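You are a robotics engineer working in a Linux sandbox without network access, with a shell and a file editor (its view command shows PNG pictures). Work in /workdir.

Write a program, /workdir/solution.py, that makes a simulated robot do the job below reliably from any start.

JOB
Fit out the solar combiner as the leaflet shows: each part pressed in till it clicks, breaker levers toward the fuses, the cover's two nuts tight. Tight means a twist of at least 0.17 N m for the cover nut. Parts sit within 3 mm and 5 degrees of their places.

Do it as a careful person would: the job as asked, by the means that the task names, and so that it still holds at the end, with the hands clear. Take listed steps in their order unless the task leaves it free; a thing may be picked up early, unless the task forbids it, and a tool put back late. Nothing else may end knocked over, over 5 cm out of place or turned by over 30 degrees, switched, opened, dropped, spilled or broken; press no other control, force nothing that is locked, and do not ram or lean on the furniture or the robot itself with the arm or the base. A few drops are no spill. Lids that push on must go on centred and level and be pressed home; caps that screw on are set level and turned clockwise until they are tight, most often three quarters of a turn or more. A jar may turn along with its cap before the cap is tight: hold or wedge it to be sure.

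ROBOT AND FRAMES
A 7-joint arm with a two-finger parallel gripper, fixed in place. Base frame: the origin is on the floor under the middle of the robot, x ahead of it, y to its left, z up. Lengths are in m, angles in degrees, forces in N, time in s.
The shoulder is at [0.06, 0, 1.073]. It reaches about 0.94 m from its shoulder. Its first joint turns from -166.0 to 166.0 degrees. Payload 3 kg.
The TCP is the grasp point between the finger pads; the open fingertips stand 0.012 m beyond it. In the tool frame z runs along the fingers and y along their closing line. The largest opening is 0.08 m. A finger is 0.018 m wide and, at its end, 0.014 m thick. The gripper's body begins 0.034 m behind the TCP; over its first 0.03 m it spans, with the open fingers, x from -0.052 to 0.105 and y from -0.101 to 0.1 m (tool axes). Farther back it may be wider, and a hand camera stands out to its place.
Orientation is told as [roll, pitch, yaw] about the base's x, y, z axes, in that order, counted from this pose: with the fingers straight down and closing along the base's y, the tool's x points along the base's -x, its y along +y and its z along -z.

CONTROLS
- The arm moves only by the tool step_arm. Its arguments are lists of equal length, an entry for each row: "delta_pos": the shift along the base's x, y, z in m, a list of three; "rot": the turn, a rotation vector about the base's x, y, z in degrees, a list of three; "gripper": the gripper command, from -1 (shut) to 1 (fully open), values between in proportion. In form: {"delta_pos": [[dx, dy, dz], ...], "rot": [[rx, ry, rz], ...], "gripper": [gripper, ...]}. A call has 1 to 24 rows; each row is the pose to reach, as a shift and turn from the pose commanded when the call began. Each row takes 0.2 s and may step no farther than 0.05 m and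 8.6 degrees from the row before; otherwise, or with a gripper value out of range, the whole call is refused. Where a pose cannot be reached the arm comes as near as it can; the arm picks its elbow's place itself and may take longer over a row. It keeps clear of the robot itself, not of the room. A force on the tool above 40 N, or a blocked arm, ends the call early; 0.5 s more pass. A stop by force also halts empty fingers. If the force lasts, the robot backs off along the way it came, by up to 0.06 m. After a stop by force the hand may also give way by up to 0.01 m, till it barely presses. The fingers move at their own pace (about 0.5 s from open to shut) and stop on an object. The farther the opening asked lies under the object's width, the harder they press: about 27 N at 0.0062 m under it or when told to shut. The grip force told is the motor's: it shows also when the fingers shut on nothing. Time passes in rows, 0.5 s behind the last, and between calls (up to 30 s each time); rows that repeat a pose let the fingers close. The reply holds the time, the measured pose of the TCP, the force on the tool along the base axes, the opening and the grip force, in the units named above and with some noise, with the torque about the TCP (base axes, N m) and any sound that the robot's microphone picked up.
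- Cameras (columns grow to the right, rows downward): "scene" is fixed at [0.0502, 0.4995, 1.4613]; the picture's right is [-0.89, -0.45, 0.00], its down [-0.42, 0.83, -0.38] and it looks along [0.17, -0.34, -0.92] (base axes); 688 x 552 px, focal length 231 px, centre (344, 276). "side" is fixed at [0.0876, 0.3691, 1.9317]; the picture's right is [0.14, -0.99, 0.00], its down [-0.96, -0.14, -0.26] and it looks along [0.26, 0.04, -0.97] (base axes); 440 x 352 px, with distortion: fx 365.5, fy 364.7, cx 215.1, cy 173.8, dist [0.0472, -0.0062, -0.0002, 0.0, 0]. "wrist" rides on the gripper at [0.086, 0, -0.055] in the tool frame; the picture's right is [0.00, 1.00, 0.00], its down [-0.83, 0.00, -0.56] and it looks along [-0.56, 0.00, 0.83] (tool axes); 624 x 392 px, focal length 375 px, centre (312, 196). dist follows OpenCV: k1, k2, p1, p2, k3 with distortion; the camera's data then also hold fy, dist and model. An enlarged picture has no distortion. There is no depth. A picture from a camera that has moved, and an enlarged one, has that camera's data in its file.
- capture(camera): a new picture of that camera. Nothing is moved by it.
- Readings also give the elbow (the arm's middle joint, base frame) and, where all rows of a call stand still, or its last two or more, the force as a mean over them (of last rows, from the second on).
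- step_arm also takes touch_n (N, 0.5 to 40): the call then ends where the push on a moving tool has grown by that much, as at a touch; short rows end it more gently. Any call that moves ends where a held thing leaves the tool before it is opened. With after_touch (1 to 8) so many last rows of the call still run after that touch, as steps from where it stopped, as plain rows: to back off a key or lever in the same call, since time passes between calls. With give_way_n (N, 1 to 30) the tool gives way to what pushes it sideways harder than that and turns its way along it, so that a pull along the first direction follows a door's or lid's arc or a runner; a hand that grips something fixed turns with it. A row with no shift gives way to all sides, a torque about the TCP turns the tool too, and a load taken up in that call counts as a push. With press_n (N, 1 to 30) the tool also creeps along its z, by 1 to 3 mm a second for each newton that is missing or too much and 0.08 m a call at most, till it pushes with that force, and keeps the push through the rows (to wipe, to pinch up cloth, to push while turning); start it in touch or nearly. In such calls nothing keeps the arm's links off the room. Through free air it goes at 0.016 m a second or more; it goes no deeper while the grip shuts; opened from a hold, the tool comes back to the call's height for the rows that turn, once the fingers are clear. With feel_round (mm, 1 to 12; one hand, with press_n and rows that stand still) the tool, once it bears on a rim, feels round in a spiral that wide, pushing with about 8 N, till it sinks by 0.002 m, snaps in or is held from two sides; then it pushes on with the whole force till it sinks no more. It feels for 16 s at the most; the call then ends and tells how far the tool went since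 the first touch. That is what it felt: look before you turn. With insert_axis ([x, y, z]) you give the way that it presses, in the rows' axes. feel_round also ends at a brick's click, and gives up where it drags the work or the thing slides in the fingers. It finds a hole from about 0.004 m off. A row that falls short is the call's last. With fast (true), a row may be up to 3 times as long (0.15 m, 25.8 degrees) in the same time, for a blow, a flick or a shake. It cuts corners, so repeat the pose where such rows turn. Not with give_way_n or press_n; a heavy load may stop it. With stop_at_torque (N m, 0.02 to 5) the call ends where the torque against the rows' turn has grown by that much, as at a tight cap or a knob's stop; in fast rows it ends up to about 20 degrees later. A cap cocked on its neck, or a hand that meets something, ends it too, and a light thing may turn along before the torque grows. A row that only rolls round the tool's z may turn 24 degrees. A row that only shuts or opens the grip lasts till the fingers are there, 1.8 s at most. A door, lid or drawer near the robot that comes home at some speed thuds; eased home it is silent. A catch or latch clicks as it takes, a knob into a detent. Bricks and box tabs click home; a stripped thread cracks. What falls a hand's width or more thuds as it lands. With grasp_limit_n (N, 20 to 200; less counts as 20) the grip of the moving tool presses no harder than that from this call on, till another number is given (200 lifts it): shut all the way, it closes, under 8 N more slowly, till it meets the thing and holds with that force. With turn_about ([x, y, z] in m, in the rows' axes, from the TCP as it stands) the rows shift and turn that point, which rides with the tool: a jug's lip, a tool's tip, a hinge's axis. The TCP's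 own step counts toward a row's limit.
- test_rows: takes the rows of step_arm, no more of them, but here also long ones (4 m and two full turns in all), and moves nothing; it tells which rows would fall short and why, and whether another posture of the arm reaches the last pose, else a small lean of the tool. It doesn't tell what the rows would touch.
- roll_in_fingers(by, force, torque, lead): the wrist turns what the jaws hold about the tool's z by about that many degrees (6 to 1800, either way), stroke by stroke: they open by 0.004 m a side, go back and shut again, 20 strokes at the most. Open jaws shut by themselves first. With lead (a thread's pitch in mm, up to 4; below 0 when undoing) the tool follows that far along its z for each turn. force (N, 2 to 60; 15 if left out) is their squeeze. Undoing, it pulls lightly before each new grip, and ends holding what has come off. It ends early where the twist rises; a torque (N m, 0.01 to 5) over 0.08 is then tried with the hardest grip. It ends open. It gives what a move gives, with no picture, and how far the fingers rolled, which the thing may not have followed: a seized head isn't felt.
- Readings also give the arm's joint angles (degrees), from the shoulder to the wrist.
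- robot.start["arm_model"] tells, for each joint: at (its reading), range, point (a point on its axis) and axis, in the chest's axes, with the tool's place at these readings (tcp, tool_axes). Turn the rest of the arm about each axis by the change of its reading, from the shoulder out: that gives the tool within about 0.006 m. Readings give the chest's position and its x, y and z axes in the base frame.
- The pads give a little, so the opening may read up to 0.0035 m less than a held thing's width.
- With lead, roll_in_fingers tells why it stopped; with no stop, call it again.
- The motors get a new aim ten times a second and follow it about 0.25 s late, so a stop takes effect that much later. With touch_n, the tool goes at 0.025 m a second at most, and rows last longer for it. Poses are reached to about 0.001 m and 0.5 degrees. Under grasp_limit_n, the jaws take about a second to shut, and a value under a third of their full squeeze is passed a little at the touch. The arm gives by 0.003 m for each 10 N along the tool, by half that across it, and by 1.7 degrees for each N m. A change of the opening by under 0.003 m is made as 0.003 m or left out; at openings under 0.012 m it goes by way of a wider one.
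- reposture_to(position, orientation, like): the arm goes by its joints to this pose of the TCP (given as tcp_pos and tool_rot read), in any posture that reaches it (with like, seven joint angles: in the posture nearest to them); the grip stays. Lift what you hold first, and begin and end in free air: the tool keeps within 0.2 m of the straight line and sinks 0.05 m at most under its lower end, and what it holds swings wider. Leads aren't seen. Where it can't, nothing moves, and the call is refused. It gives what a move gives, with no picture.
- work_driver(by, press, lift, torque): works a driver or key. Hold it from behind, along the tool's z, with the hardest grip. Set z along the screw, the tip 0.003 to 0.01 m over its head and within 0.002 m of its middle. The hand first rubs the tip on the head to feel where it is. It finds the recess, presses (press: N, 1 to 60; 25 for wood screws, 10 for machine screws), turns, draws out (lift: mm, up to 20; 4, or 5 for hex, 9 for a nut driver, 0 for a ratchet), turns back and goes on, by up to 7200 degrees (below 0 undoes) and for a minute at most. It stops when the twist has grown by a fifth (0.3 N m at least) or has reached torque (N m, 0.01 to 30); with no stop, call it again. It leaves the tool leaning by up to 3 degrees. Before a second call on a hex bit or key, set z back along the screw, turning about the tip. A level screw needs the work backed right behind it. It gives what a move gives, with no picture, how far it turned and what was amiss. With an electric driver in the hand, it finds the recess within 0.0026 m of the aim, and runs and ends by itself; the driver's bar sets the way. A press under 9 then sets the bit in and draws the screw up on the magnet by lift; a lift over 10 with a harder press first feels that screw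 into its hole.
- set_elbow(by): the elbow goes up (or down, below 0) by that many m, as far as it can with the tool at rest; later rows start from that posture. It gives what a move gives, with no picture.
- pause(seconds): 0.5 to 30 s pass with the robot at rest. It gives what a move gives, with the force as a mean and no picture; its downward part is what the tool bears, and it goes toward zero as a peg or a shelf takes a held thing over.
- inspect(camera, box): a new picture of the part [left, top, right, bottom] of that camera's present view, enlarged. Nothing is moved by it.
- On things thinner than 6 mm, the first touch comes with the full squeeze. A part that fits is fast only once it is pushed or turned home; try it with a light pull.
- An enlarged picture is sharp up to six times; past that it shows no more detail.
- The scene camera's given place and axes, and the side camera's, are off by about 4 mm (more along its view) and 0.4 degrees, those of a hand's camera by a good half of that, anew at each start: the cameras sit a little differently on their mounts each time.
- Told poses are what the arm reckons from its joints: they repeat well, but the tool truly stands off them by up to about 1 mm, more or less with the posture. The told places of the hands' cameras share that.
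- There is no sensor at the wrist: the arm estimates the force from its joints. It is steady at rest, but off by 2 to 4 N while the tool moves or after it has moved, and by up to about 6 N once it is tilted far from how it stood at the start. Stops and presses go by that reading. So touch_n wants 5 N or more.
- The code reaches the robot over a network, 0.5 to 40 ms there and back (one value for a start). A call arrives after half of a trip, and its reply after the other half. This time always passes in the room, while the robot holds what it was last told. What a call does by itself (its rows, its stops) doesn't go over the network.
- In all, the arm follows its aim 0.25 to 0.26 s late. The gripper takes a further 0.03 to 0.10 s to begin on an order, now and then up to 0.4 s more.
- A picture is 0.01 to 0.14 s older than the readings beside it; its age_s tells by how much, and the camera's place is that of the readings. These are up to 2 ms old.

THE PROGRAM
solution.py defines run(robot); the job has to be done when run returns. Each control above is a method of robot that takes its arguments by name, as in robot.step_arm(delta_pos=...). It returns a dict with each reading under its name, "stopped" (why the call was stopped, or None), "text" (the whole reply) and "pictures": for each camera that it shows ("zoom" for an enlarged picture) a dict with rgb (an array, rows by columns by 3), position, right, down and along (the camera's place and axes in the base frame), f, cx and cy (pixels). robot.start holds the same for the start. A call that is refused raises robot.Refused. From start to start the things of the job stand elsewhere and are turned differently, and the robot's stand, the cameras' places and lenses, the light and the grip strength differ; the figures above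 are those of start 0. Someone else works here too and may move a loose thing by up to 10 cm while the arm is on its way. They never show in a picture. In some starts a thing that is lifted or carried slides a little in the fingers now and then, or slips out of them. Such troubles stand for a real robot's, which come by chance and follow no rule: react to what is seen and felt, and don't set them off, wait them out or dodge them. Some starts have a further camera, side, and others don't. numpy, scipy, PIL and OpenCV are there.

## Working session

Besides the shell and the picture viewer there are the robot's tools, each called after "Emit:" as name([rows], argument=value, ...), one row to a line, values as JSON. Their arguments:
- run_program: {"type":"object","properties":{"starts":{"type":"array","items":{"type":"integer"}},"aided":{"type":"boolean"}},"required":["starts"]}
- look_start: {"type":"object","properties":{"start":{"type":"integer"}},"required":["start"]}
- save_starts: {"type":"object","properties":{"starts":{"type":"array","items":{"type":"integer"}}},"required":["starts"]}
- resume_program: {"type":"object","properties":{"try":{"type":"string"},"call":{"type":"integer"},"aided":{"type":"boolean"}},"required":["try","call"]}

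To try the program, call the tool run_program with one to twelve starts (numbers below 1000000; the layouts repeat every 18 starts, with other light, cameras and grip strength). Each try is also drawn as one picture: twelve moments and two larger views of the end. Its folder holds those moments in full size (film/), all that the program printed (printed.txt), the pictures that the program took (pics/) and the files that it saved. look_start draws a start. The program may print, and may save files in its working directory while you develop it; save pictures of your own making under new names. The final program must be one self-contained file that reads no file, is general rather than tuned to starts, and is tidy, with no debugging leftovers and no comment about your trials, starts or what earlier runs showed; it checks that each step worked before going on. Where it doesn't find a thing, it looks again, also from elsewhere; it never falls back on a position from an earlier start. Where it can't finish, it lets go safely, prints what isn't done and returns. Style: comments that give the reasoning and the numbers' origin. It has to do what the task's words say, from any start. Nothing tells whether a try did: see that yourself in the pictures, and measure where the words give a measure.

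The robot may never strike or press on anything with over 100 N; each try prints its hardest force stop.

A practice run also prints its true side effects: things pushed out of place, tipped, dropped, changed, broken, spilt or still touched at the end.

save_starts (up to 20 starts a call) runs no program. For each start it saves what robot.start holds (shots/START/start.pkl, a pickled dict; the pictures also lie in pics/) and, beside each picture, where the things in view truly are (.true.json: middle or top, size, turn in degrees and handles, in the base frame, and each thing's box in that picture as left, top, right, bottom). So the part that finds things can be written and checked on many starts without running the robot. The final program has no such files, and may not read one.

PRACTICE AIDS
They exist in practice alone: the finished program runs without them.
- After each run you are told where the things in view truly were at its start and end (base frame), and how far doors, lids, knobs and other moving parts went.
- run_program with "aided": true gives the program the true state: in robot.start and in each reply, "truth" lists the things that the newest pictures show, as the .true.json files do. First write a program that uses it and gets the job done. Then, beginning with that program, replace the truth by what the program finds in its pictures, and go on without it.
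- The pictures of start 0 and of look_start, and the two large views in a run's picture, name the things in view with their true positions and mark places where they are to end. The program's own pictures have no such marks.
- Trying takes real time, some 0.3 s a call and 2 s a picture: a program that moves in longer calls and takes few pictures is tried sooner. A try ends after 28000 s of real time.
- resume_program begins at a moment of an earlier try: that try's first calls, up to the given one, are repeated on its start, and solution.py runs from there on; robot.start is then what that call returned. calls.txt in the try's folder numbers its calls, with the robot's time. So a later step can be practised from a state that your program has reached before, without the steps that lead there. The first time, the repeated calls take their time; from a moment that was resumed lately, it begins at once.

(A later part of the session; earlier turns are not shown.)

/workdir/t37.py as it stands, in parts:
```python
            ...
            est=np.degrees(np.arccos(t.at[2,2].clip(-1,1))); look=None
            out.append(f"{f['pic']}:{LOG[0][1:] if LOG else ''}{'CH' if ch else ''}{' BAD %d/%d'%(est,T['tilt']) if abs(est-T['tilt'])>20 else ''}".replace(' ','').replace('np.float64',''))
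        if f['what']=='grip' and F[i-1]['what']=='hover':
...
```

```bash
cd /workdir && cat src/j_job.py
```

```text
# ---------------------------------------------------------------- looking

def hidden_from(eye, points, blockers):
    """The share of these points that something hides."""
    hidden = [shape.hides(apply(inverse(at), points), apply(inverse(at), eye)) for shape, at in blockers]
    return np.any(hidden, axis=0).mean()


def end_on(thing, eye, blockers):
    """Rates a viewpoint by how well it shows one of a plug's ends."""
    sight = eye - thing.middle
    squarely = sight @ thing.at[:3, 2] / np.linalg.norm(sight)
    end = apply(thing.at, np.array([(x, y, 54 * (squarely > 0)) for x in both(8) for y in both(21)]) * MM)
    return 6 * min(0.6, abs(squarely)) * (hidden_from(eye, end, blockers) == 0)


def find_top(thing, picture, blockers, least=0.2):
    """Tells a plug's top by its white print, and turns its pose over if need be. Returns whether an end showed.

    least: the cosine of the most slanting view of an end that will do.
    """
    at, shape = thing.at, thing.kind.shape
    over = pose(shape.middle) @ turn('y', 180) @ pose(-shape.middle)
    if (picture.eye - thing.middle) @ at[:3, 2] < 0:
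        at = at @ over
    sight = picture.eye - apply(at, (0, 0, shape.high[2]))
    if sight @ at[:3, 2] < least * np.linalg.norm(sight):
        return False
    at, _ = fit(shape, at, [picture], reach=1.5, blockers=blockers)
    points = apply(at, np.array(list(itertools.product(np.linspace(-6, 6, 9), np.linspace(-19, 19, 40), [54]))) * MM)
    if picture.unblocked(points, blockers).mean() < 0.97:
        return False
    rgb = picture.sample(picture.project(points), picture.rgb / picture.grey)
    whiteness = (rgb.min(1) + 4) / (rgb.max(1) + 4)
    print_, ground = np.percentile(whiteness, (92, 15))
    spread = (print_ - ground) / (1.03 - ground)  # 1 for white print, 0 for none, however much glare pales the ground
    keep('top', thing.kind, at, at)  # dev
    say('top', round(float(spread), 2), np.percentile(whiteness, (15, 50, 92)).round(2))  # dev
    thing.at, thing.top_known = at if spread > 0.5 else at @ over, True
    return True


class Scout:
    """Takes the hand camera round, and keeps the bench's state up to date."""

    def __init__(self, arm):
        self.arm, self.bench, self.planner = arm, None, None
        self.eyes = []  # where it has lately looked from; a second look is to show something new
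        self.pictures, self.searched = [], []  # what it has seen and where it has searched since a thing was last moved

    def forget(self):
        self.eyes, self.pictures, self.searched = [], [], []

    def go(self, goal, load=None):
        arm = self.arm
        if arm.jammed or arm.wound and not load:
            self.unwind()
        arm.follow(self.planner.path(arm.pose, goal, arm.opening, load))
        arm.raise_elbow()

    def rise(self, by):
        if self.arm.jammed:
            self.unwind()
        else:
            self.arm.rise(by)

    def unwind(self):
        """Takes the arm to its usual posture, above the leaflet's height and well in front of it."""
        arm, bearing = self.arm, self.arm.chain.bearing(self.bench.box)
        say('UNWIND', arm.joints.round().tolist())  # dev
        arm.unwind(shift(*arm.chain.shoulder[:2]) @ turn('z', bearing) @ tool_pose((0.45, 0, TABLE_Z + 0.38), 45))

    def begin(self, start):
        """Finds the box, calibrates the hand camera on it, and surveys the bench."""
        match, box = max((spot_box(Picture(data)) for data in start['pictures'].values()), key=lambda found: found[0])
        if match < BOX_MATCH:
            box = self.sweep_for_box()
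        self.bench = Bench(box)
        self.planner = Planner(self.arm.chain, self.bench)
        marks = apply(box, [(x, y, FLOOR * MM) for x in both(0.075) for y in (-0.065, 0.058)])
        close = []
        for swing in (270, 180, 90):
            self.go(Arm.viewpoint(marks.mean(0), heading(box[:, 0]) + swing, 0.27, 12))
            close.append(self.arm.picture(marks, 0.012))
        wide = self.survey()
        self.bench.box, self.arm.mount = calibrate(box, close + wide)
        self.bench.leaflet = spot_leaflet(wide, self.bench.box)[1]
        self.bench.update(wide)
        self.take_stock()

    def take_stock(self):
        """Looks round the box if parts are missing, since it may have hidden them."""
        for x, y in ((0, 0.14), (0.17, 0), (-0.17, 0), (0, -0.14)):
            if any(self.bench.lacking(kind) > 0 for kind in KINDS.values()):
                self.glance(apply(self.bench.box, (x, y, 0)))

    def sweep_for_box(self):
        """Swings the hand round at the height at which it starts, looking outward."""
        arm = self.arm
        for bearing in (0, 40, 80, -40, -80):
            view = shift(*arm.chain.shoulder[:2]) @ turn('z', bearing) @ tool_pose((0.42, 0, arm.pose[2, 3]), 180, 5)
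            arm.follow(arm.chain.arc(arm.pose, view))
            match, box = spot_box(arm.picture())
            if match > BOX_MATCH:
                return box
        raise Trouble('the box is nowhere to be seen')

    def survey(self, aside=0.0):
        """Pictures of the whole bench, in two rows of three; `aside` shifts them along it."""
        pictures, yaw = [], heading(self.bench.box[:, 0]) + 90
        self.arm.opening = OPEN
        for x, y in ((0.34, -0.06), (0, -0.06), (-0.34, -0.06), (-0.34, 0.12), (0, 0.12), (0.34, 0.12)):
            target = apply(self.bench.box, (min(x + aside, 0.36), y, 0))
            views = (Arm.viewpoint(target, yaw, 0.47, lean) for lean in range(25, -20, -5))
            view = next((view for view in views if self.arm.chain.solve(view) is not None), None)
            if view is not None:
                self.go(view)
                pictures.append(self.arm.picture())
        self.pictures = self.pictures[-12:] + pictures
        return pictures

    def look(self, target, distance, thing=None):
        """A picture of a place, past whatever may hide it; None if no viewpoint is within reach."""
        blockers = self.bench.near(pose(target), self.bench.blockers(thing))
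        around = target + np.array(list(itertools.product(both(0.02), both(0.02), [0.005])))

        def prefer(eye):
            stale = sum(ramp(np.linalg.norm(eye - other), 0.15, 0) for other in self.eyes)
            bonus = end_on(thing, eye, blockers) if thing and not thing.top_known else 0.0
            return bonus - 2 * hidden_from(eye, around, blockers) - 2 * stale

        view = self.planner.viewpoint(target, distance, prefer)
        if view is None:
            return None
        self.arm.opening = OPEN
        self.go(view)
        picture = self.arm.picture()
        self.eyes.append(picture.eye)
        self.pictures = self.pictures[-17:] + [picture]
        return picture

    def glance(self, place):
        picture = self.look(place, 0.33)
        if picture:
            self.bench.update([picture])

    def examine(self, thing):
        """Measures a thing from close by. Returns it as it is now known, or None if it is not there."""
        kind, confirmed = thing.kind, False
        for _ in range(3):
            picture = self.look(thing.middle, max(0.27, 2.2 * kind.bulk.radius), thing)
            if picture is None:
                break
            self.bench.update([picture])
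            there = [t for t in self.bench.things if t.kind is kind and np.linalg.norm(t.middle - thing.middle) < 0.035]
            say('examined', kind.name, [(round(t.score, 2), miss(kind, t.at)) for t in there])  # dev
            if not there:
                return None
            thing = max(there, key=lambda t: t.score)
            thing.view, confirmed = picture, thing.score > CONFIRMED
            keep('look', kind, thing.at, thing.at)  # dev
            if confirmed and (thing.top_known or find_top(
                    thing, self.arm.picture(apply(thing.at, kind.shape.corners)), self.bench.blockers(thing))):
                break
        if confirmed:
            return thing
        thing.score, thing.trusted = min(thing.score, LIKELY), False
        return None

    def track_down(self, kind, place):
        """Searches for a part at a place, in the box and wherever its colour has shown. Returns its place, or None."""
        for _ in range(4):
            leads = [place, self.bench.box[:3, 3]] + self.bench.leads(kind, self.pictures)
            leads = [p for p in leads if all(np.linalg.norm((p - other)[:2]) > 0.05 for other in self.searched)]
            if not leads:
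                self.forget()
                break
            self.searched.append(min(leads, key=lambda lead: np.linalg.norm((lead - place)[:2])))
            found = self.find_fallen(kind, self.searched[-1])
            if found is not None:
                return found
        return None

    def find_fallen(self, kind, place):
        """Looks from three sides for a part that may lie in any way on anything. Returns where it is, or None."""
        bench, target = self.bench, np.r_[place[:2], TABLE_Z + kind.view_height]
        others = [t.middle for t in bench.things if t.kind is kind and t.score > CONFIRMED]
        self.eyes.clear()
        pictures = list(filter(None, [self.look(target, 0.30) for _ in range(3)]))
        self.eyes.clear()
        if not pictures:
            return None
        bench.update(pictures)
        for thing in [t for t in bench.things if t.kind is kind and t.score > CLEAR]:
            if all(np.linalg.norm(thing.middle - at) > 0.01 for at in others):
                return thing.middle
        # On its seat it does not stand out, since the marks there have its colour.
        seats = [apply(raised(bench.box @ step.seats[0], 6 * MM), kind.glint_at) for step in STEPS if step.kind is kind]
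        spots = bench.blobs(kind, pictures, place) + [s for s in seats if np.linalg.norm((s - place)[:2]) < 0.06]
        thing = bench.hunt(kind, pictures, spots)
        say('HUNT', kind.name, thing and (round(thing.score, 2), brief(inverse(bench.box) @ thing.at), miss(kind, thing.at)))  # dev
        rivals = [t for t in bench.things if thing and not t.sure and gap(kind.bulk, thing.at, t.kind.bulk, t.at) < 0]
        if thing is None or thing.score < max([CONFIRMED] + [t.score for t in rivals]):
            return None
        thing.propped = True
        bench.things = [t for t in bench.things if t not in rivals] + [thing]
        return thing.middle

    def candidates(self, step, near=None):
        """Yields the loose parts that suit a step, each freshly measured. near: where one was last put or lost."""
        def urgency(thing):
            recent = near is not None and np.linalg.norm(thing.middle - near) < 0.12
            way = apart(thing.at, self.bench.box @ step.seats[0])[0]
            return min(thing.score, SURE) + recent + 2 * self.bench.in_box(thing.middle) - way / 4

        kind, done = step.kind, []
        for aside in (None, -0.12, 0.1):
            if aside is not None:
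                self.bench.update(self.survey(aside))
                done = []
            while True:
                things = [t for t in self.bench.things if t.kind is kind
                          and all(np.linalg.norm(t.middle - place) > 0.02 for place in done)]
                if not things:
                    break
                thing = max(things, key=urgency)
                done.append(thing.middle)
                thing = self.examine(thing)
                if thing:
                    done.append(thing.middle)
                    yield thing
            if any(t.kind is kind and t.score > CONFIRMED for t in self.bench.things):
                return


# ---------------------------------------------------------------- handling

# How far (mm and degrees, along and about the tool's axes) a part may be from where it was gripped.
GRIPPED = (0.5, 0.4, 0.5, 1.0, 2.5, 1.0)
SLID = (3.0, 0.4, 3.0, 1.0, 8.0, 1.0)  # the pads still fix three of the six
ASKEW = (3.0, 1.5, 3.0, 6.0, 8.0, 6.0)
GOOD_FIT = 0.62  # share of a held part's edges that has to be borne out; the rest may lie in the hand's shade
BOX_DRIFT = (1.0, 1.0, 0.7, 0.1, 0.1, 0.3)  # the box seems to shift as the arm's error changes with its posture
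FIRM = 26  # N; with the overshoot of a stop this stays under the arm's own limit of 40
OVERTRAVEL = 0.012  # the arm gives 3 mm for each 10 N, so a firm push is aimed this far past the seat
NUT_TORQUES = (0.32, 0.24)  # N m; 0.17 is asked and the arm's estimate is rough; a weak grip may slip at the first
NUT_PITCH = 1.0  # mm, as on any 6 mm stud
NUT_WRIST = -120  # the last joint's angle from which it has room for strokes of half a turn


class Job:
    def __init__(self, robot):
        self.arm = Arm(robot)
        self.scout = Scout(self.arm)
        self.held = self.grasp = None
        self.place = None  # where the part in work was last put down or lost
        self.lost = None  # a part that is out of the fingers and has yet to be found again

    @property
    def bench(self):
        return self.scout.bench

    @property
    def planner(self):
        return self.scout.planner

    def held_at(self):
        return self.arm.pose @ self.grasp.grip

    def carry(self, goal):
        self.scout.go(self.grasp.tool(goal), (self.held.kind.bulk, self.grasp.grip))

    def measure_grip(self, picture):
        """Finds how the held part sits in the fingers. Returns the share of its edges that bear that out."""
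        tool, kind, grasp = self.arm.pose, self.held.kind, self.grasp
        blockers = self.bench.near(tool, self.bench.blockers(), 0.1)
        at, quality = fit(kind.shape, tool @ grasp.taken, [picture], GRIPPED, 2.0, tool[:3, :3], blockers)
        first = quality  # dev
        # A slide goes downward and turns the part about the closing line. A corner that catches in a pad's groove
        # leaves it askew. Depth shows poorly in one picture, so either is believed only if it explains clearly more.
        slides = [raised(tool, -drop * MM) @ turn('y', angle) @ grasp.taken
                  for drop, angle in itertools.product((0, 4, 8, 13), (0, -12, 12, -25, 25))]
        skews = [tool @ grasp.before]
        skews += [tool @ turn(axis, angle) @ grasp.taken for axis in 'xz' for angle in (-20, -10, 10, 20)]
        moved = False
        for likely, others, freedom in ((slides[:1], slides[1:], SLID), ([], skews, ASKEW)):
            finds = [fit(kind.shape, start, [picture], freedom, 3.0, tool[:3, :3], blockers)
                     for start in likely + (others if quality < GOOD_FIT else [])]
            other, better = max(finds, key=lambda found: found[1], default=(at, 0))
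            if better > max(quality + 0.1, GOOD_FIT + 0.08):
                at, quality, moved = other, better, True
        at = kind.unspun(at, tool @ grasp.taken)
        keep('grip', kind, tool @ grasp.taken, at)  # dev
        say('grip', round(first, 2), round(quality, 2), 'SLID' if moved else '', brief(inverse(grasp.taken) @ inverse(tool) @ at), miss(kind, at))  # dev
< truncated lines 297-333 >
...e {kind.name}')
        self.bench.things.remove(thing)
        self.scout.forget()
        self.held, self.grasp, arm.holding = thing, grasp, True
        lifted = raised(arm.pose, 5 * MM)
        arm.follow([lifted] + arm.line(lifted, lifted @ pose(0.02 * grasp.way), 0.01))
        if self.measure_grip(arm.picture()) < 0.35:
            arm.move(tool, 0.005, touch_n=6)
            self.let_go()
            raise Trouble(f'the {kind.name} does not sit in the fingers as it should')

    def let_go(self):
        """Opens as far as there is room, and leaves upward."""
        arm, thing = self.arm, self.held
        thing.at = self.held_at()
        rated = self.planner.putting(self.grasp, thing.at, self.planner.obstacles(thing))
        self.held = None
        arm.set_opening(rated[1] if rated else arm.width + 6 * MM)
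        arm.rise(0.06)
        return thing

    def set_down(self, goal, planned=True):
        """Puts the held part on the bench; at `goal` if the hand can still do that."""
        arm, planner, kind, grasp = self.arm, self.planner, self.held.kind, self.grasp
        doubt = 0.0  # how far off the part may be after a slide, since depth shows poorly
        for _ in range(3):
            if not planned or grasp.slid and not planner.putting(grasp, raised(goal, 3 * MM), planner.obstacles()):
                goal = planner.lay_down(kind, grasp, goal)
                say('LAYDOWN', round(lean_of(grasp.tool(goal))), brief(goal))  # dev
            doubt = 0.012 if grasp.slid or not planned else doubt
            planned, grasp.slid = True, False
            self.carry(raised(goal, 0.02 + doubt))
            if self.measure_grip(arm.picture()) < GOOD_FIT:
                doubt = 0.012
            if not grasp.slid:
                break
        arm.move(grasp.tool(raised(goal, 8 * MM + doubt)), 0.01)
        arm.move(grasp.tool(raised(goal, -5 * MM - doubt)), 0.002, touch_n=6)
        thing = self.let_go()
        thing.at, thing.placed, thing.propped, thing.view = kind.levelled(goal, TABLE_Z), True, False, None
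        if doubt or apart(thing.at, goal)[1] > 8 or not thing.top_known:  # if it may have tipped over, look at it again
            thing.score, thing.top_known = LIKELY, 'plug' not in kind.name
        self.bench.things.append(thing)
        self.place = thing.middle

    def check_slide(self, step, seat):
        """A part that has slid may no longer go in from this grasp."""
        goal = raised(self.bench.box @ seat, step.short)
        if self.grasp.slid and (abs(lean_of(self.grasp.tool(goal))) > step.lean + 2
                                or not self.planner.putting(self.grasp, goal, self.planner.obstacles())):
            raise Trouble(f'the {step.kind.name} has slid too far in the fingers')

    def aim(self, step, seat, above):
        """Measures part and box in one picture and brings the part to just `above` its entry. Returns the seat."""
        arm, bench = self.arm, self.bench
        picture = arm.picture()
        self.measure_grip(picture)
        self.check_slide(step, seat)
        blockers = [(self.held.kind.bulk, self.held_at())] + [(t.kind.bulk, t.at) for t in bench.fitted]
        box, quality = fit(BOX, bench.box, [picture], BOX_DRIFT, 2.0, bench.box[:3, :3], blockers)
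        keep('box', None, bench.box, box)  # dev
        say('box', round(quality, 2), brief(inverse(bench.box) @ box))  # dev
        goal = (box if quality > 0.5 else bench.box) @ seat
        arm.settle(self.grasp.tool(raised(goal, step.entry + above)))
        return goal

    def lower(self, step, seat):
        """Brings the held part into its place, and has it click there if it can be pushed that far from this grasp."""
        arm, clicks = self.arm, step.kind.top and not step.short
        for last in (False, False, True):
            self.aim(step, seat, 5 * MM)
            goal = self.aim(step, seat, 3 * MM)

            def is_in(lenient):
                return arm.clicked or (lenient or not clicks) and self.held_at()[2, 3] - goal[2, 3] < step.inside

            arm.clicked = False
            arm.move(self.grasp.tool(raised(goal, step.short or -OVERTRAVEL)), 0.002, touch_n=step.push)
            say('down', brief(inverse(goal) @ self.held_at()), arm.clicked)  # dev
            if not is_in(False):  # a small circling finds the opening, and frees a part that is held by friction
                arm.follow([arm.pose] * 5, press_n=FIRM + 4 if clicks else 10, feel_round=2.5, insert_axis=[0, 0, -1])
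                say('FELT', brief(inverse(goal) @ self.held_at()), arm.clicked)  # dev
            if is_in(last or self.held_at()[2, 3] < goal[2, 3] + MM):
                return
            arm.rise(step.entry + 0.015)
        raise Trouble(f'the {step.kind.name} does not go into its place')

    def push_home(self, thing):
        """Pushes a part down with the shut fingers."""
        arm, goal = self.arm, thing.at
        point, line = thing.kind.top
        obstacles = self.planner.obstacles(thing)
        tools = [tool_across(apply(goal, point), side * goal[:3, :3] @ line) @ shift(z=-FINGERTIP) for side in both(1)]
        tool = min(tools, key=lambda tool: (self.planner.rate([tool], 0, (1,), obstacles) or [9])[0])
        arm.opening = 0.0
        self.scout.go(raised(tool, 0.03))
        arm.settle(raised(tool, 0.015))
        arm.move(raised(tool, -OVERTRAVEL), 0.002, touch_n=FIRM + 4)
        height = arm.pose[2, 3] - tool[2, 3]  # dev
        arm.move(raised(tool, 0.05), 0.015)
        say('PUSHED', round(height / MM, 1), arm.clicked)  # dev

    def tighten(self):
        """Runs the held nut down its stud, and twists it tight."""
        arm = self.arm
        arm.holding = False

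        def twist_met(by, force, torque):
            reply = arm.note(arm.call('roll_in_fingers', by=by, force=force, torque=torque, lead=NUT_PITCH))
            if arm.width < self.grasp.width / 2:
                raise Trouble('the nut has come off its stud')
            arm.set_opening(self.grasp.width + 11 * MM)
            # The strokes may leave the last joint at its end, and the next ones would then wring the whole arm.
            back = NUT_WRIST - arm.joints[6]
            arm.follow([arm.pose @ turn('z', angle) for angle in np.linspace(0, back, 2 + int(abs(back) / 8))[1:]])
            arm.raise_elbow()
            return 'torque asked' in (reply['stopped'] or '')

        for count in range(6):  # 800 degrees fit into the minute that a call may last; the stud takes six turns
            # A light grip may slip on a tight nut unnoticed, so the hardest grip has the last word.
            if (twist_met(800, 15, NUT_TORQUES[1]) or count > 1) and any(twist_met(90, 60, t) for t in NUT_TORQUES):
                return
        raise Trouble('the nut does not get tight')

    def insert(self, step, planned):
        bench = self.bench

        def wrist_off(seat):
            joints = self.arm.chain.solve(self.grasp.tool(bench.box @ seat))
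            return np.inf if joints is None else abs(joints[6] - NUT_WRIST)

        seat = min(step.seats, key=wrist_off if step.kind.round else lambda seat: apart(bench.box @ seat, planned)[1])
        self.check_slide(step, seat)
        self.carry(raised(bench.box @ seat, step.entry + 0.025))
        self.lower(step, seat)
        if step.kind.round:
            self.tighten()
        bench.fitted.append(self.held)
        thing = self.held
        try:
            self.let_go()
        finally:
            thing.at = bench.box @ seat

    def secure(self, thing):
        """Makes sure that a part which has a catch has clicked. If it will not, it counts as loose again."""
        for _ in range(2):
            if thing.kind.top and not self.arm.clicked:
                self.push_home(thing)
        self.arm.picture()  # dev
        keep('left', thing.kind, thing.at, thing.at)  # dev
        say('left', miss(thing.kind, thing.at))  # dev
        if thing.kind.top and not self.arm.clicked:
            self.lost = self.bench.fitted.pop()
            raise Trouble(f'the {thing.kind.name} does not click')

    # ---- the order of work

    def handle(self, thing, step, avoiding=None):
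        """Makes one move with a part. Returns whether it is now fitted, or None if it cannot be moved."""
        if not thing.top_known:  # it first has to come out into the open
            avoiding = avoiding or []
        move = self.planner.next_move(thing, step, avoiding)
        if move is None:
            say('NOPLAN', thing.kind.name)  # dev
            snap(thing, step)  # dev
            return None
        grasp, goal, seated = move
        say('move', thing.kind.name, round(lean_of(grasp.tool(thing.at))), round(lean_of(grasp.tool(goal))), round(grasp.width / MM), seated, 'from', (apply(inverse(self.bench.box), thing.middle) / MM).round().tolist())  # dev
        self.pick(thing, grasp)
        if seated:
            self.insert(step, goal)
        else:
            self.set_down(goal)
        return seated

    def put_aside(self, thing, steps):
        """Moves a part to where it can still be taken when its turn comes. Returns whether it did."""
        turn_at = [step.kind for step in steps].index(thing.kind)
        coming = [(step.kind.bulk, self.bench.box @ step.seats[0]) for step in steps[:turn_at + 1]]
        thing = self.scout.examine(thing)
        return bool(thing) and self.handle(thing, steps[turn_at], coming) is not None

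    def nudge(self, thing):
        """Pushes a thing that cannot be taken where it lies. Returns whether there was a way to."""
        arm, push = self.arm, self.planner.shove(thing)
        if push is None:
            return False
        tool, on_top, way, self.lost = push
        say('NUDGE', thing.kind.name, (apply(inverse(self.bench.box), [thing.middle, self.lost.middle]) / MM).round().tolist(), on_top, round(lean_of(tool)), round(apart(thing.at, self.lost.at)[1]))  # dev
        self.planner.barred.append(tool)
        self.planner.pushed.append((thing.middle, heading(way)))
        arm.opening = 0.0
        self.scout.go(raised(tool, 0.04))
        self.bench.things.remove(thing)
        self.scout.forget()
        arm.move(raised(tool, -8 * MM * on_top), 0.003, touch_n=8)
        start = raised(arm.pose, -3 * MM * on_top)  # after a touch it barely presses; 3 mm give 10 N to drag with
        arm.follow([start] + arm.line(start, pose(way) @ start, 0.004), touch_n=24 if on_top else 12)
        arm.move(pose(-3 * MM * way / np.linalg.norm(way) * (not on_top)) @ arm.pose)
        self.recover()
        return True

    def make_room(self, steps):
        """Takes loose parts away from the box that lie in it, or that the next part would shut in."""
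        coming = [(steps[0].kind.bulk, self.bench.box @ steps[0].seats[0])]
        later = {step.kind for step in steps[1:]}
        for thing in list(self.bench.things):
            if thing not in self.bench.things or thing.kind not in later or not self.bench.near(thing.at, coming):
                continue
            if self.bench.in_box(thing.middle):
                if thing.kind is not steps[0].kind and not self.put_aside(thing, steps) and thing.sure:
                    self.nudge(thing)
                continue
            then = self.planner.effort(thing, coming)
            if then > 2.5 and then > self.planner.effort(thing) + 1:
                say('ROOM', thing.kind.name, round(then, 1))  # dev
                self.put_aside(thing, steps)

    def advance(self, steps):
        """Fits the first of these parts, or else clears a neighbour out of its way."""
        step, stuck = steps[0], []
        self.make_room(steps)
        for thing in self.scout.candidates(step, self.place):
            for _ in range(5):  # to fetch it, to turn it over in two moves, and to fit it
                seated = self.handle(thing, step)
                if seated or not thing.sure:
                    return
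                if seated is None:
                    break
            if self.bench.in_box(thing.middle) and self.nudge(thing):  # each further part would hem it in more
                return
            stuck.append(thing)
        if not stuck:
            place = self.bench.box[:3, 3] if self.place is None else self.place
            if self.scout.track_down(step.kind, place) is not None:
                return
            raise Trouble(f'no {step.kind.name} is to be seen')
        kinds, thing = {step.kind for step in steps}, stuck[-1]
        gaps = {other: gap(other.kind.bulk, other.at, step.kind.bulk, thing.at) for other in self.bench.things}
        for other in sorted(gaps, key=gaps.get)[:4]:
            if (other not in stuck and not other.placed and other.kind in kinds and gaps[other] < 0.1
                    and self.put_aside(other, steps)):
                return
        if thing in self.bench.things and self.nudge(thing):
            return
        raise Trouble(f'the {step.kind.name} cannot be reached')

    def withdraw(self):
        """Puts back what is still held and gets the hand clear."""
        arm = self.arm
        if self.held and arm.holding:
            self.scout.rise(0.02)
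            self.set_down(self.held.at, planned=False)
            return
        if self.held:
            self.held.at = self.held_at()
            self.lost, self.held = self.held, None
            say('LOST at', (apply(inverse(self.bench.box), self.held_at()[:3, 3]) / MM).round().tolist())  # dev
        arm.set_opening(arm.width + 6 * MM)
        if arm.pose[2, 3] < TABLE_Z + 0.2:
            self.scout.rise(0.07)

    def recover(self):
        """Gets the hand clear, and looks at where the trouble was."""
        self.withdraw()
        if self.lost:
            lost, self.lost = self.lost, None
            found = self.scout.track_down(lost.kind, lost.middle)
            self.place = lost.middle if found is None else found
        elif self.place is not None:
            self.scout.glance(self.place)

    def do(self, steps):
        """Fits the first of these parts, in as many moves and tries as is reasonable."""
        self.bench.things = [t for t in self.bench.things if self.bench.is_loose(t.kind)]
        self.place, troubles, shaken = None, [], False
        while len(troubles) < 8:
            try:
                if shaken:
                    shaken = False
                    self.recover()
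                for _ in range(5):
                    if len(self.bench.fitted) + len(steps) > len(STEPS):
                        return self.secure(self.bench.fitted[-1])
                    self.advance(steps)
                raise Trouble(f'the {steps[0].kind.name} does not come to lie as needed')
            except Trouble as trouble:
                say('TROUBLE', trouble)  # dev
                print(f'Part {len(STEPS) - len(steps) + 1} ({steps[0].kind.name}): {trouble}.')
                troubles.append(trouble)
                shaken = True
        raise troubles[-1]
```

```bash
cd /workdir && ls runs/037_start101; awk '/^## =====/{f=($3==4||$3==5||$3==3)} f' runs/037_start101/trace.txt | sed 's/np.float64//g' | cut -c1-200 | head -150
```

```text
calls.txt
film
film.png
log.pkl
pics
printed.txt
solution.py
trace.txt
## ===== 3 breaker 345
[174] t298.6  (17, [-190.7, -203.6, 96.0])  z0.9559 F[-2.4, -0.9, -1.0] M[0.24, 0.01, 0.04] w0.0795 g0.0  || p[0.459, -0.0746, 0.9559] r[-0.1, 24.0, -10.8] j[27, -1, -37, 135, -1, 70, 1]
[175] capture pic 51
## examined breaker [((0.76), 'true-est [-0.6, -0.1, 0.1] z 0.777 tilt 0')]
## move breaker 0 0 45 True from [177.0, -159.0, 37.0]
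[176] t303.8  (17, [-7.9, 2.0, -80.0])  z0.8763 F[-0.7, -0.1, -1.1] M[0.03, -0.05, 0.05] w0.0666 g0.0  || p[0.4512, -0.0733, 0.8763] r[0.2, -0.2, 90.0] j[40, -4, -52, 156, -7, 26, -96]
[177] capture pic 52
## hover ((0.72), '[0.6, 0.5, -0.3][0.1, -0.4, -0.3]', 'true-est [-0.9, -0.6, 0.4] z 0.777 tilt 0')
[178] t307.6  (16, [0.4, 0.4, -75.7]) {'touch_n': 8} z0.8002 F[-0.7, -0.4, -0.1] M[0.01, 0.13, 0.3] w0.0666 g0.0  || p[0.451, -0.0732, 0.8002] r[0.0, 0.1, 89.4] j[30, 16, -33, 154, 33, 15, -124]
[179] t309.1  (1, [0.0, 0.0, 0.0])  z0.8005 F[-0.5, -0.7, -1.2] M[0.0, 0.16, 0.14] w0.0445 g40.1  || p[0.4513, -0.0729, 0.8005] r[-0.2, 0.1, 89.4] j[32, 16, -35, 154, 35, 16, -125]
[180] t310.6  (4, [-0.1, 0.0, 25.0])  z0.8255 F[-0.5, 0.0, -2.4] M[0.07, 0.15, -0.07] w0.0445 g39.9  || p[0.451, -0.0726, 0.8255] r[-0.1, 0.1, 89.4] j[38, 10, -44, 156, 23, 18, -117]
[181] capture pic 53
## grip 0.66 0.66  [0.3, -0.3, -0.4][-0.2, 0.4, -0.1] true-est [-0.1, 0.1, 0.9] z 0.802 tilt 0
[182] t314.5  (14, [198.9, 154.0, 28.9])  z0.8542 F[-0.4, -1.1, -1.6] M[0.2, 0.15, 0.24] w0.0448 g39.4  || p[0.6503, 0.0809, 0.8542] r[-0.1, 0.3, 90.1] j[41, 31, -34, 116, 26, 40, -100]
[183] capture pic 54
## grip 0.88 0.88  [0.3, -0.4, -0.3][-0.3, 0.1, -0.1] true-est [-0.6, -0.1, 1.1] z 0.831 tilt 0
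## box 0.94 [-0.2, 0.5, 0.4][-0.0, 0.0, -0.0]
[184] t315.7  (2, [0.1, 0.3, -19.6])  z0.8345 F[-2.3, 0.1, -0.7] M[0.24, -0.19, 0.27] w0.0448 g40.0  || p[0.6503, 0.0818, 0.8345] r[-0.4, 0.0, 90.1] j[40, 33, -32, 116, 28, 38, -101]
[185] t316.4  (1, [0.1, -0.6, 0.1])  z0.8346 F[-2.2, -0.1, -0.6] M[0.26, -0.17, 0.27] w0.0448 g40.1  || p[0.6503, 0.0818, 0.8346] r[-0.4, 0.0, 90.1] j[40, 33, -32, 116, 28, 38, -101]
[186] t317.1  (1, [0.1, -0.6, 0.0])  z0.8351 F[-2.0, -0.2, -1.6] M[0.27, -0.15, 0.2] w0.0448 g39.7  || p[0.6506, 0.0803, 0.8351] r[-0.4, 0.0, 90.1] j[39, 33, -32, 116, 28, 38, -101]
[187] t317.9  (1, [-0.2, 0.9, -0.5])  z0.8345 F[0.1, -0.4, -2.4] M[0.32, 0.01, 0.18] w0.0448 g39.7  || p[0.6504, 0.082, 0.8345] r[0.0, 0.4, 90.2] j[40, 33, -32, 116, 28, 38, -100]
[188] capture pic 55
## grip 0.88 0.88  [0.4, -0.5, -0.2][-0.3, 0.3, -0.1] true-est [-0.7, -0.1, 0.7] z 0.811 tilt 1
## box 0.95 [-0.1, 0.4, 0.3][-0.0, 0.0, -0.1]
[189] t318.7  (1, [-0.0, -0.5, -2.1])  z0.8319 F[-1.0, -0.8, -2.3] M[0.39, -0.05, 0.25] w0.0448 g40.3  || p[0.6502, 0.0812, 0.8319] r[-0.4, 0.0, 90.2] j[39, 34, -31, 116, 28, 37, -101]
[190] t319.4  (1, [0.2, 0.3, 0.5])  z0.8327 F[-0.9, -1.0, -1.6] M[0.47, 0.04, 0.22] w0.0448 g39.8  || p[0.6504, 0.0811, 0.8327] r[-0.4, 0.8, 90.2] j[40, 34, -32, 116, 27, 37, -100]
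[191] t320.2  (1, [-0.0, 0.4, -0.3])  z0.8323 F[-0.9, 0.1, -0.9] M[0.34, 0.12, 0.25] w0.0448 g39.7  || p[0.6504, 0.081, 0.8323] r[-0.4, 0.0, 90.1] j[39, 33, -31, 116, 28, 37, -101]
[192] t320.9  (1, [-0.0, 0.5, 0.1])  z0.8331 F[-0.7, -0.6, -1.4] M[0.4, 0.05, 0.17] w0.0448 g41.2  || p[0.6505, 0.0827, 0.8331] r[-0.4, 0.0, 90.2] j[39, 33, -32, 116, 28, 37, -101]
[193] t324.1  (14, [-0.1, -1.2, -27.7]) {'touch_n': 26} z0.8168 F[-3.9, -1.0, 1.9] M[0.62, -0.26, 0.09] w0.0448 g39.8 ['heard: snap', "stopped in row 13: the force on the tool changed by as much as wa
## down [-0.1, -0.0, -0.6][0.2, 0.2, 0.0] True
[194] t325.1  (1, [0.0, 0.0, 0.0])  z0.8168 F[-0.2, -1.0, -0.3] M[0.45, -0.02, 0.11] w0.0546 g0.1  || p[0.6502, 0.0815, 0.8168] r[-0.1, 0.4, 90.2] j[38, 35, -30, 116, 28, 36, -101]
[195] t326.6  (5, [0.0, 0.0, 60.0])  z0.8769 F[-0.8, -1.0, -1.5] M[-0.03, -0.1, -0.19] w0.0546 g0.1  || p[0.6502, 0.0811, 0.8769] r[-0.1, 0.4, 90.2] j[41, 28, -34, 117, 22, 42, -97]
[196] capture pic 56
## left true-est [-0.3, 0.2, 0.0] z 0.793 tilt 0
## ===== 4 breaker 365
[197] t331.0  (19, [-170.5, -274.5, 80.8])  z0.9576 F[-1.4, 0.1, -0.9] M[0.12, -0.01, -0.04] w0.0798 g0.0  || p[0.4801, -0.1929, 0.9576] r[-0.2, 24.2, -24.9] j[45, 25, -74, 123, 21, 77, -18]
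[198] t332.8 set_elbow  {'by': 0.15} z0.9576 F[-2.1, -1.2, 0.7] M[0.24, -0.08, 0.04] w0.0798 g0.1 ['out of reach, approached as far as the arm can: row 1'] || p[0.48, -0.1932, 0.9576] r[-0.2, 24.2, -2
[199] capture pic 57
## examined breaker [((0.69), 'true-est [-1.5, 0.5, 0.2] z 0.777 tilt 0')]
## move breaker 0 0 45 True from [295.0, -139.0, 37.0]
[200] t338.7  (19, [-8.5, 2.7, -81.8])  z0.8757 F[-0.7, -0.5, -0.2] M[-0.01, -0.17, 0.03] w0.0666 g0.1  || p[0.4713, -0.1906, 0.8757] r[0.2, -0.1, 90.9] j[-3, 5, -22, 146, 4, 29, -119]
[201] capture pic 58
## hover ((0.67), '[-0.4, 0.8, -0.3][0.0, -0.5, -0.2]', 'true-est [-0.8, -0.2, 0.5] z 0.777 tilt 0')
## two views 0.61 0.61
[202] t342.7  (16, [0.9, 0.8, -75.2]) {'touch_n': 8} z0.8009 F[0.5, -0.6, -1.1] M[0.14, 0.06, 0.06] w0.0666 g0.1  || p[0.4725, -0.1896, 0.8009] r[0.2, -0.1, 90.9] j[-5, 18, -17, 145, 17, 19, -128]
[203] t344.1  (1, [0.0, 0.0, 0.0])  z0.8008 F[0.2, -0.6, -0.7] M[0.13, 0.06, 0.01] w0.0445 g39.6  || p[0.4724, -0.1893, 0.8008] r[0.2, -0.1, 90.9] j[-5, 18, -17, 145, 17, 19, -128]
[204] t345.2  (3, [0.1, -0.0, 25.0])  z0.8256 F[-0.9, 0.2, -1.3] M[0.03, -0.08, -0.17] w0.0445 g40.2  || p[0.4723, -0.1896, 0.8256] r[0.2, -0.1, 90.9] j[-3, 14, -20, 146, 13, 22, -125]
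[205] capture pic 59
## grip 0.8 0.8  [-0.4, 0.0, -0.3][0.4, 1.0, 0.6] true-est [-0.8, -0.0, 0.8] z 0.802 tilt 0
[206] t349.9  (16, [177.9, 249.5, 28.7])  z0.854 F[-0.3, -0.5, -2.1] M[-0.07, 0.15, 0.08] w0.0445 g40.6  || p[0.6502, 0.0605, 0.854] r[0.0, 0.9, 89.5] j[17, 26, -11, 118, 7, 37, -88]
[207] capture pic 60
## grip 0.88 0.88  [0.4, 0.2, -0.6][0.3, -0.1, -0.2] true-est [-0.3, -0.2, 0.6] z 0.83 tilt 1
## box 0.94 [0.0, 0.5, 0.3][-0.0, 0.0, -0.1]
[208] t350.9  (2, [0.2, -1.0, -19.2])  z0.8355 F[-1.2, -0.5, -1.0] M[0.09, -0.08, 0.19] w0.0445 g39.8  || p[0.6506, 0.059, 0.8355] r[0.3, 0.0, 90.1] j[16, 28, -10, 117, 8, 35, -90]
[209] t351.6  (1, [-0.2, 0.5, -0.7])  z0.8347 F[-1.3, -0.2, -1.4] M[0.09, -0.1, 0.18] w0.0445 g39.6  || p[0.6506, 0.0591, 0.8347] r[0.3, 0.0, 90.1] j[16, 29, -10, 117, 8, 35, -90]
[210] t352.4  (1, [-0.2, 0.4, 0.1])  z0.8342 F[-1.5, -1.2, -1.6] M[0.21, -0.12, 0.18] w0.0445 g39.7  || p[0.6497, 0.06, 0.8342] r[0.3, 0.1, 90.1] j[16, 29, -10, 118, 8, 35, -90]
[211] t353.1  (1, [0.7, -0.5, 0.6])  z0.8348 F[-1.4, -0.5, -1.7] M[0.04, -0.12, 0.1] w0.0445 g40.0  || p[0.6508, 0.0594, 0.8348] r[0.7, -0.3, 90.6] j[15, 29, -10, 117, 8, 36, -91]
[212] capture pic 61
## grip 0.9 0.9  [0.3, 0.2, -0.5][0.4, 0.0, -0.2] true-est [0.2, -0.5, 0.7] z 0.811 tilt 1
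## box 0.96 [-0.3, 0.4, 0.3][-0.0, 0.0, -0.1]
[213] t353.9  (1, [-0.5, 0.4, -2.0])  z0.8328 F[-0.2, 0.5, -1.4] M[-0.07, -0.03, 0.18] w0.0445 g39.8  || p[0.6501, 0.0594, 0.8328] r[0.3, 0.0, 90.1] j[16, 29, -10, 117, 8, 35, -90]
[214] t354.7  (1, [0.2, 0.4, -0.0])  z0.8329 F[-0.4, 0.5, -1.4] M[-0.06, -0.05, 0.18] w0.0445 g40.1  || p[0.6502, 0.0595, 0.8329] r[0.3, 0.0, 90.1] j[16, 29, -10, 117, 8, 35, -90]
[215] t357.4  (14, [0.1, 0.3, -27.1]) {'touch_n': 26} z0.8253 F[-0.9, -0.1, -1.5] M[-0.02, 0.0, 0.01] w0.0445 g39.6 ["stopped in row 11: the force on the tool changed by as much as was asked; the comm
## down [-0.2, 0.6, 7.5][0.0, 0.0, -0.1] False
[216] t374.9  (5, [0.0, 0.0, 0.0]) {'press_n': 30, 'feel_round': 2.5, 'insert_axis': [0, 0, -1]} z0.8186 F[2.2, -1.2, 5.9] M[0.17, 0.29, -0.42] w0.0445 g40.4 ['the tool went since the first touch: [-0
## FELT [-1.4, 0.4, 1.0][2.8, 3.0, -0.1] False
[217] t376.3  (1, [0.0, 0.0, 0.0])  z0.8184 F[-1.2, -0.8, -1.5] M[0.1, 0.01, -0.16] w0.0546 g0.1  || p[0.6476, 0.0579, 0.8184] r[-2.4, -3.0, 90.0] j[10, 29, -5, 120, 10, 28, -93]
[218] t377.9  (5, [0.0, 0.0, 60.0])  z0.8745 F[-0.5, -0.2, -1.0] M[0.1, -0.03, 0.06] w0.0546 g0.1  || p[0.6455, 0.0586, 0.8745] r[-2.4, -3.0, 90.5] j[11, 22, -5, 121, 8, 34, -92]
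[219] t379.0  (3, [13.3, 0.6, -9.5])  z0.8653 F[-1.5, -0.9, -0.4] M[0.27, 0.07, 0.18] w0.0 g31.5  || p[0.6593, 0.0582, 0.8653] r[-0.1, -0.2, 90.4] j[12, 26, -7, 116, 5, 38, -88]
[220] t379.9  (2, [-0.5, 1.0, -15.3])  z0.8497 F[-0.3, 0.1, 0.7] M[0.13, 0.08, 0.18] w0.0 g31.0  || p[0.6586, 0.059, 0.8497] r[-0.1, -0.2, 89.9] j[12, 28, -6, 116, 5, 36, -88]
[221] t380.7  (1, [0.2, 0.2, 0.3])  z0.8501 F[-0.6, -0.3, -0.2] M[0.14, -0.04, 0.24] w0.0 g31.6  || p[0.6591, 0.0593, 0.8501] r[0.2, 0.2, 89.9] j[12, 28, -7, 116, 5, 37, -88]
[222] t381.4  (1, [-0.3, -0.1, -0.1])  z0.8497 F[-0.6, -1.0, -0.3] M[0.19, 0.01, 0.18] w0.0 g30.3  || p[0.6586, 0.0591, 0.8497] r[-0.1, -0.1, 90.3] j[12, 28, -6, 116, 5, 36, -88]
[223] t382.1  (1, [0.2, 0.1, 0.3])  z0.8498 F[-0.7, -0.9, -0.5] M[0.15, 0.01, 0.17] w0.0 g31.0  || p[0.6589, 0.0594, 0.8498] r[0.0, 0.0, 90.4] j[12, 28, -6, 116, 5, 37, -88]
[224] t385.5  (14, [-0.1, -0.2, -26.8]) {'touch_n': 30} z0.8344 F[-6.1, -0.9, 21.5] M[0.01, 0.27, 0.12] w0.0 g31.4 ['heard: snap'] || p[0.6597, 0.0597, 0.8344] r[-0.1, 0.0, 89.9] j[12, 30, -6, 116, 5,
[225] t386.8  (4, [0.0, 0.0, 62.0])  z0.8848 F[-0.5, 0.3, -0.6] M[0.17, -0.12, -0.2] w0.0 g30.8  || p[0.6586, 0.0597, 0.8848] r[0.0, 0.0, 89.9] j[12, 24, -6, 116, 4, 41, -87]
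## PUSHED -0.6 True
[226] capture pic 62
## left true-est [0.2, 0.2, 0.0] z 0.793 tilt 0
## ===== 5 breaker 396
[227] t391.4  (20, [-173.6, -298.5, 72.3])  z0.9575 F[-2.0, -1.4, -0.7] M[0.3, -0.14, 0.08] w0.0801 g0.0  || p[0.4847, -0.2387, 0.9575] r[0.2, 24.2, -29.2] j[6, 14, -37, 118, 8, 75, -6]
[228] capture pic 63
## examined breaker [((0.71), 'true-est [-0.4, 0.7, 0.3] z 0.777 tilt 0')]
## move breaker 0 0 45 True from [339.0, -132.0, 37.0]
[229] t397.2  (20, [-6.4, 4.3, -81.8])  z0.8762 F[-2.2, 0.1, -0.9] M[0.16, 0.0, 0.18] w0.0669 g0.2  || p[0.4789, -0.2351, 0.8762] r[-0.1, -0.3, 97.1] j[-5, 9, -23, 141, 8, 30, -132]
[230] t397.9  (1, [-0.6, 0.7, -0.5])  z0.875 F[-1.7, -0.3, -0.3] M[0.21, 0.01, 0.19] w0.0669 g0.0  || p[0.4784, -0.2341, 0.875] r[0.3, 0.1, 97.1] j[-5, 9, -24, 141, 7, 30, -131]
[231] capture pic 64
## hover ((0.72), '[-0.1, 0.3, -0.1][0.1, -0.0, -0.4]', 'true-est [-0.3, 0.5, 0.4] z 0.777 tilt 0')
[232] t401.6  (15, [0.1, -0.2, -74.4]) {'touch_n': 8} z0.8012 F[0.4, -0.6, 0.1] M[-0.07, 0.02, 0.19] w0.0669 g0.1  || p[0.4779, -0.2344, 0.8012] r[-0.2, 0.1, 96.7] j[-7, 21, -19, 140, 20, 21, -140]
[233] t403.0  (1, [0.0, 0.0, 0.0])  z0.8012 F[0.6, -0.3, 0.2] M[-0.1, 0.06, 0.17] w0.0445 g39.7  || p[0.4778, -0.2343, 0.8012] r[-0.1, 0.1, 96.7] j[-7, 21, -19, 140, 19, 21, -140]
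[234] t404.1  (3, [-0.0, 0.0, 25.0])  z0.8253 F[-2.2, 0.3, -2.8] M[0.01, -0.2, 0.12] w0.0445 g39.8  || p[0.478, -0.2343, 0.8253] r[-0.1, 0.1, 96.8] j[-6, 17, -22, 141, 16, 24, -137]
[235] capture pic 65
## grip 0.73 0.73  [-0.5, -0.2, -0.3][0.0, 0.7, -0.1] true-est [-0.3, 0.2, 0.0] z 0.801 tilt 0
[236] t408.5  (15, [172.1, 272.3, 29.0])  z0.8546 F[-0.7, -0.9, -1.7] M[0.17, 0.09, 0.02] w0.0445 g40.3  || p[0.6504, 0.0384, 0.8546] r[0.1, 0.7, 90.2] j[17, 26, -13, 118, 9, 37, -92]
[237] capture pic 66
## grip 0.86 0.86  [-0.2, -0.2, -0.6][0.1, 0.4, -0.0] true-est [-1.0, -0.1, -0.0] z 0.83 tilt 1
## box 0.96 [0.3, 0.2, 0.2][-0.0, 0.0, -0.1]
[238] t409.5  (2, [-0.1, -0.8, -19.8])  z0.8353 F[-1.3, -1.9, -1.6] M[0.27, 0.02, 0.07] w0.0445 g39.9  || p[0.6502, 0.0375, 0.8353] r[-0.3, 0.4, 89.7] j[16, 28, -12, 118, 10, 34, -92]
[239] t410.3  (1, [0.1, 0.1, -0.5])  z0.8348 F[-1.2, -1.4, -2.1] M[0.22, -0.03, 0.1] w0.0445 g40.4  || p[0.6503, 0.0373, 0.8348] r[0.5, 0.4, 90.2] j[16, 29, -12, 118, 10, 35, -93]
[240] t411.0  (1, [0.0, 0.3, -0.0])  z0.8345 F[-0.9, -1.1, -1.9] M[0.13, -0.05, 0.09] w0.0445 g39.8  || p[0.6506, 0.0379, 0.8345] r[-0.3, 0.4, 90.2] j[16, 28, -12, 118, 10, 34, -93]
[241] t411.8  (1, [-0.3, -0.3, 0.3])  z0.8352 F[-1.3, -0.5, -2.2] M[0.02, -0.15, 0.11] w0.0445 g39.5  || p[0.6503, 0.0378, 0.8352] r[0.4, 0.4, 89.8] j[16, 28, -12, 118, 10, 35, -92]
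[242] capture pic 67
## grip 0.9 0.9  [0.1, -0.2, -0.5][0.1, 0.3, -0.1] true-est [-0.6, 0.1, 0.3] z 0.811 tilt 1
## box 0.93 [-0.2, 0.1, 0.5][-0.0, -0.0, 0.0]
[243] t412.6  (1, [-0.0, 0.6, -2.3])  z0.8329 F[-1.2, -0.5, -2.0] M[-0.04, -0.11, 0.05] w0.0445 g39.7  || p[0.6501, 0.0378, 0.8329] r[0.1, 0.0, 90.2] j[16, 29, -12, 118, 10, 34, -93]
[244] t413.3  (1, [0.2, 0.6, 0.0])  z0.8322 F[-1.7, -1.4, -2.7] M[0.12, -0.21, 0.11] w0.0445 g39.6  || p[0.65, 0.0394, 0.8322] r[0.1, 0.8, 90.3] j[16, 29, -12, 118, 9, 34, -92]
[245] t414.0  (1, [0.3, -1.0, 0.7])  z0.8337 F[-1.1, 0.5, -1.1] M[-0.05, -0.05, 0.01] w0.0445 g39.8  || p[0.6501, 0.0377, 0.8337] r[0.1, 0.0, 90.3] j[16, 29, -12, 118, 10, 34, -93]
[246] t414.8  (1, [0.2, 0.7, -0.8])  z0.8327 F[-2.0, -0.3, -1.2] M[-0.05, -0.13, 0.0] w0.0445 g40.6  || p[0.6508, 0.0382, 0.8327] r[0.1, 0.0, 90.3] j[16, 29, -12, 118, 10, 34, -93]
[247] t417.6  (14, [-0.5, 0.2, -26.8]) {'touch_n': 26} z0.8244 F[-1.3, -1.9, -1.1] M[-0.06, 0.18, 0.03] w0.0445 g40.5 ["stopped in row 11: the force on the tool changed by as much as was asked; the co
## down [0.3, 0.6, 6.5][0.4, -0.1, -0.1] False
[248] t435.1  (5, [0.0, 0.0, 0.0]) {'press_n': 30, 'feel_round': 2.5, 'insert_axis': [0, 0, -1]} z0.8188 F[0.9, -9.6, 6.6] M[-0.21, -0.22, -1.07] w0.0445 g40.3 ['the tool went since the first touch: [
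## FELT [-1.2, 0.0, 0.9][2.3, -0.1, 0.8] False
[249] t436.0  (1, [0.0, 0.0, 0.0])  z0.8143 F[2.2, -1.1, 0.8] M[0.19, -0.2, 0.07] w0.0552 g1.2  || p[0.6457, 0.0449, 0.8143] r[-1.6, 0.2, 93.3] j[15, 30, -10, 120, 10, 29, -96]
[250] t436.8  (1, [0.0, 0.0, 0.0])  z0.8143 F[2.1, -1.4, 0.6] M[0.21, -0.21, 0.07] w0.0552 g1.5  || p[0.6457, 0.0449, 0.8143] r[-1.6, 0.1, 93.4] j[15, 30, -10, 120, 10, 29, -96]
[251] t438.3  (5, [0.0, 0.0, 60.0])  z0.8739 F[-1.9, 0.0, -0.5] M[0.05, 0.05, 0.01] w0.0546 g0.1 ['heard: pop'] || p[0.6445, 0.0447, 0.8739] r[-1.5, 0.2, 93.4] j[16, 23, -12, 121, 7, 36, -94]
[252] t439.4  (3, [14.4, -7.0, -8.9])  z0.8641 F[-1.3, -0.9, -0.6] M[0.03, 0.03, 0.24] w0.0 g31.2  || p[0.6595, 0.0374, 0.8641] r[-0.1, 0.1, 90.4] j[15, 26, -12, 116, 8, 38, -92]
[253] t440.4  (2, [-0.6, 0.3, -14.1])  z0.8503 F[-0.7, 0.6, -0.1] M[-0.07, 0.0, 0.1] w0.0 g31.0  || p[0.659, 0.0386, 0.8503] r[0.2, -0.2, 90.0] j[15, 28, -11, 116, 9, 37, -92]
[254] t441.1  (1, [-0.1, -0.9, -0.3])  z0.8504 F[-1.8, 0.2, -1.1] M[-0.02, -0.1, 0.11] w0.0 g30.7  || p[0.6588, 0.0369, 0.8504] r[-0.1, 0.1, 89.9] j[15, 28, -11, 116, 9, 37, -92]
[255] t441.8  (1, [0.1, 0.8, -0.4])  z0.8494 F[-1.7, -0.2, -1.4] M[0.09, -0.18, 0.19] w0.0 g31.0  || p[0.6588, 0.0388, 0.8494] r[0.1, -0.1, 90.4] j[15, 28, -11, 116, 9, 37, -93]
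[256] t442.6  (1, [0.1, -1.1, 0.6])  z0.8503 F[-1.4, -0.1, -1.5] M[0.21, -0.11, 0.15] w0.0 g31.2  || p[0.6589, 0.037, 0.8503] r[0.1, -0.1, 89.9] j[15, 28, -11, 116, 9, 37, -92]
[257] t445.9  (14, [-0.0, 0.7, -27.3]) {'touch_n': 30} z0.8345 F[-7.6, -2.5, 21.7] M[0.26, 0.37, 0.12] w0.0 g31.1 ['heard: snap'] || p[0.6597, 0.0373, 0.8345] r[-0.2, 0.1, 90.1] j[14, 30, -11, 116, 9,
[258] t447.2  (4, [0.0, 0.0, 62.0])  z0.8851 F[-0.6, 0.5, -0.9] M[0.1, -0.12, -0.02] w0.0 g30.8  || p[0.6589, 0.0376, 0.8851] r[-0.2, 0.1, 90.1] j[15, 24, -11, 116, 7, 40, -91]
## PUSHED -0.5 True
[259] capture pic 68
## left true-est [-0.3, 0.1, 0.0] z 0.793 tilt 0
```

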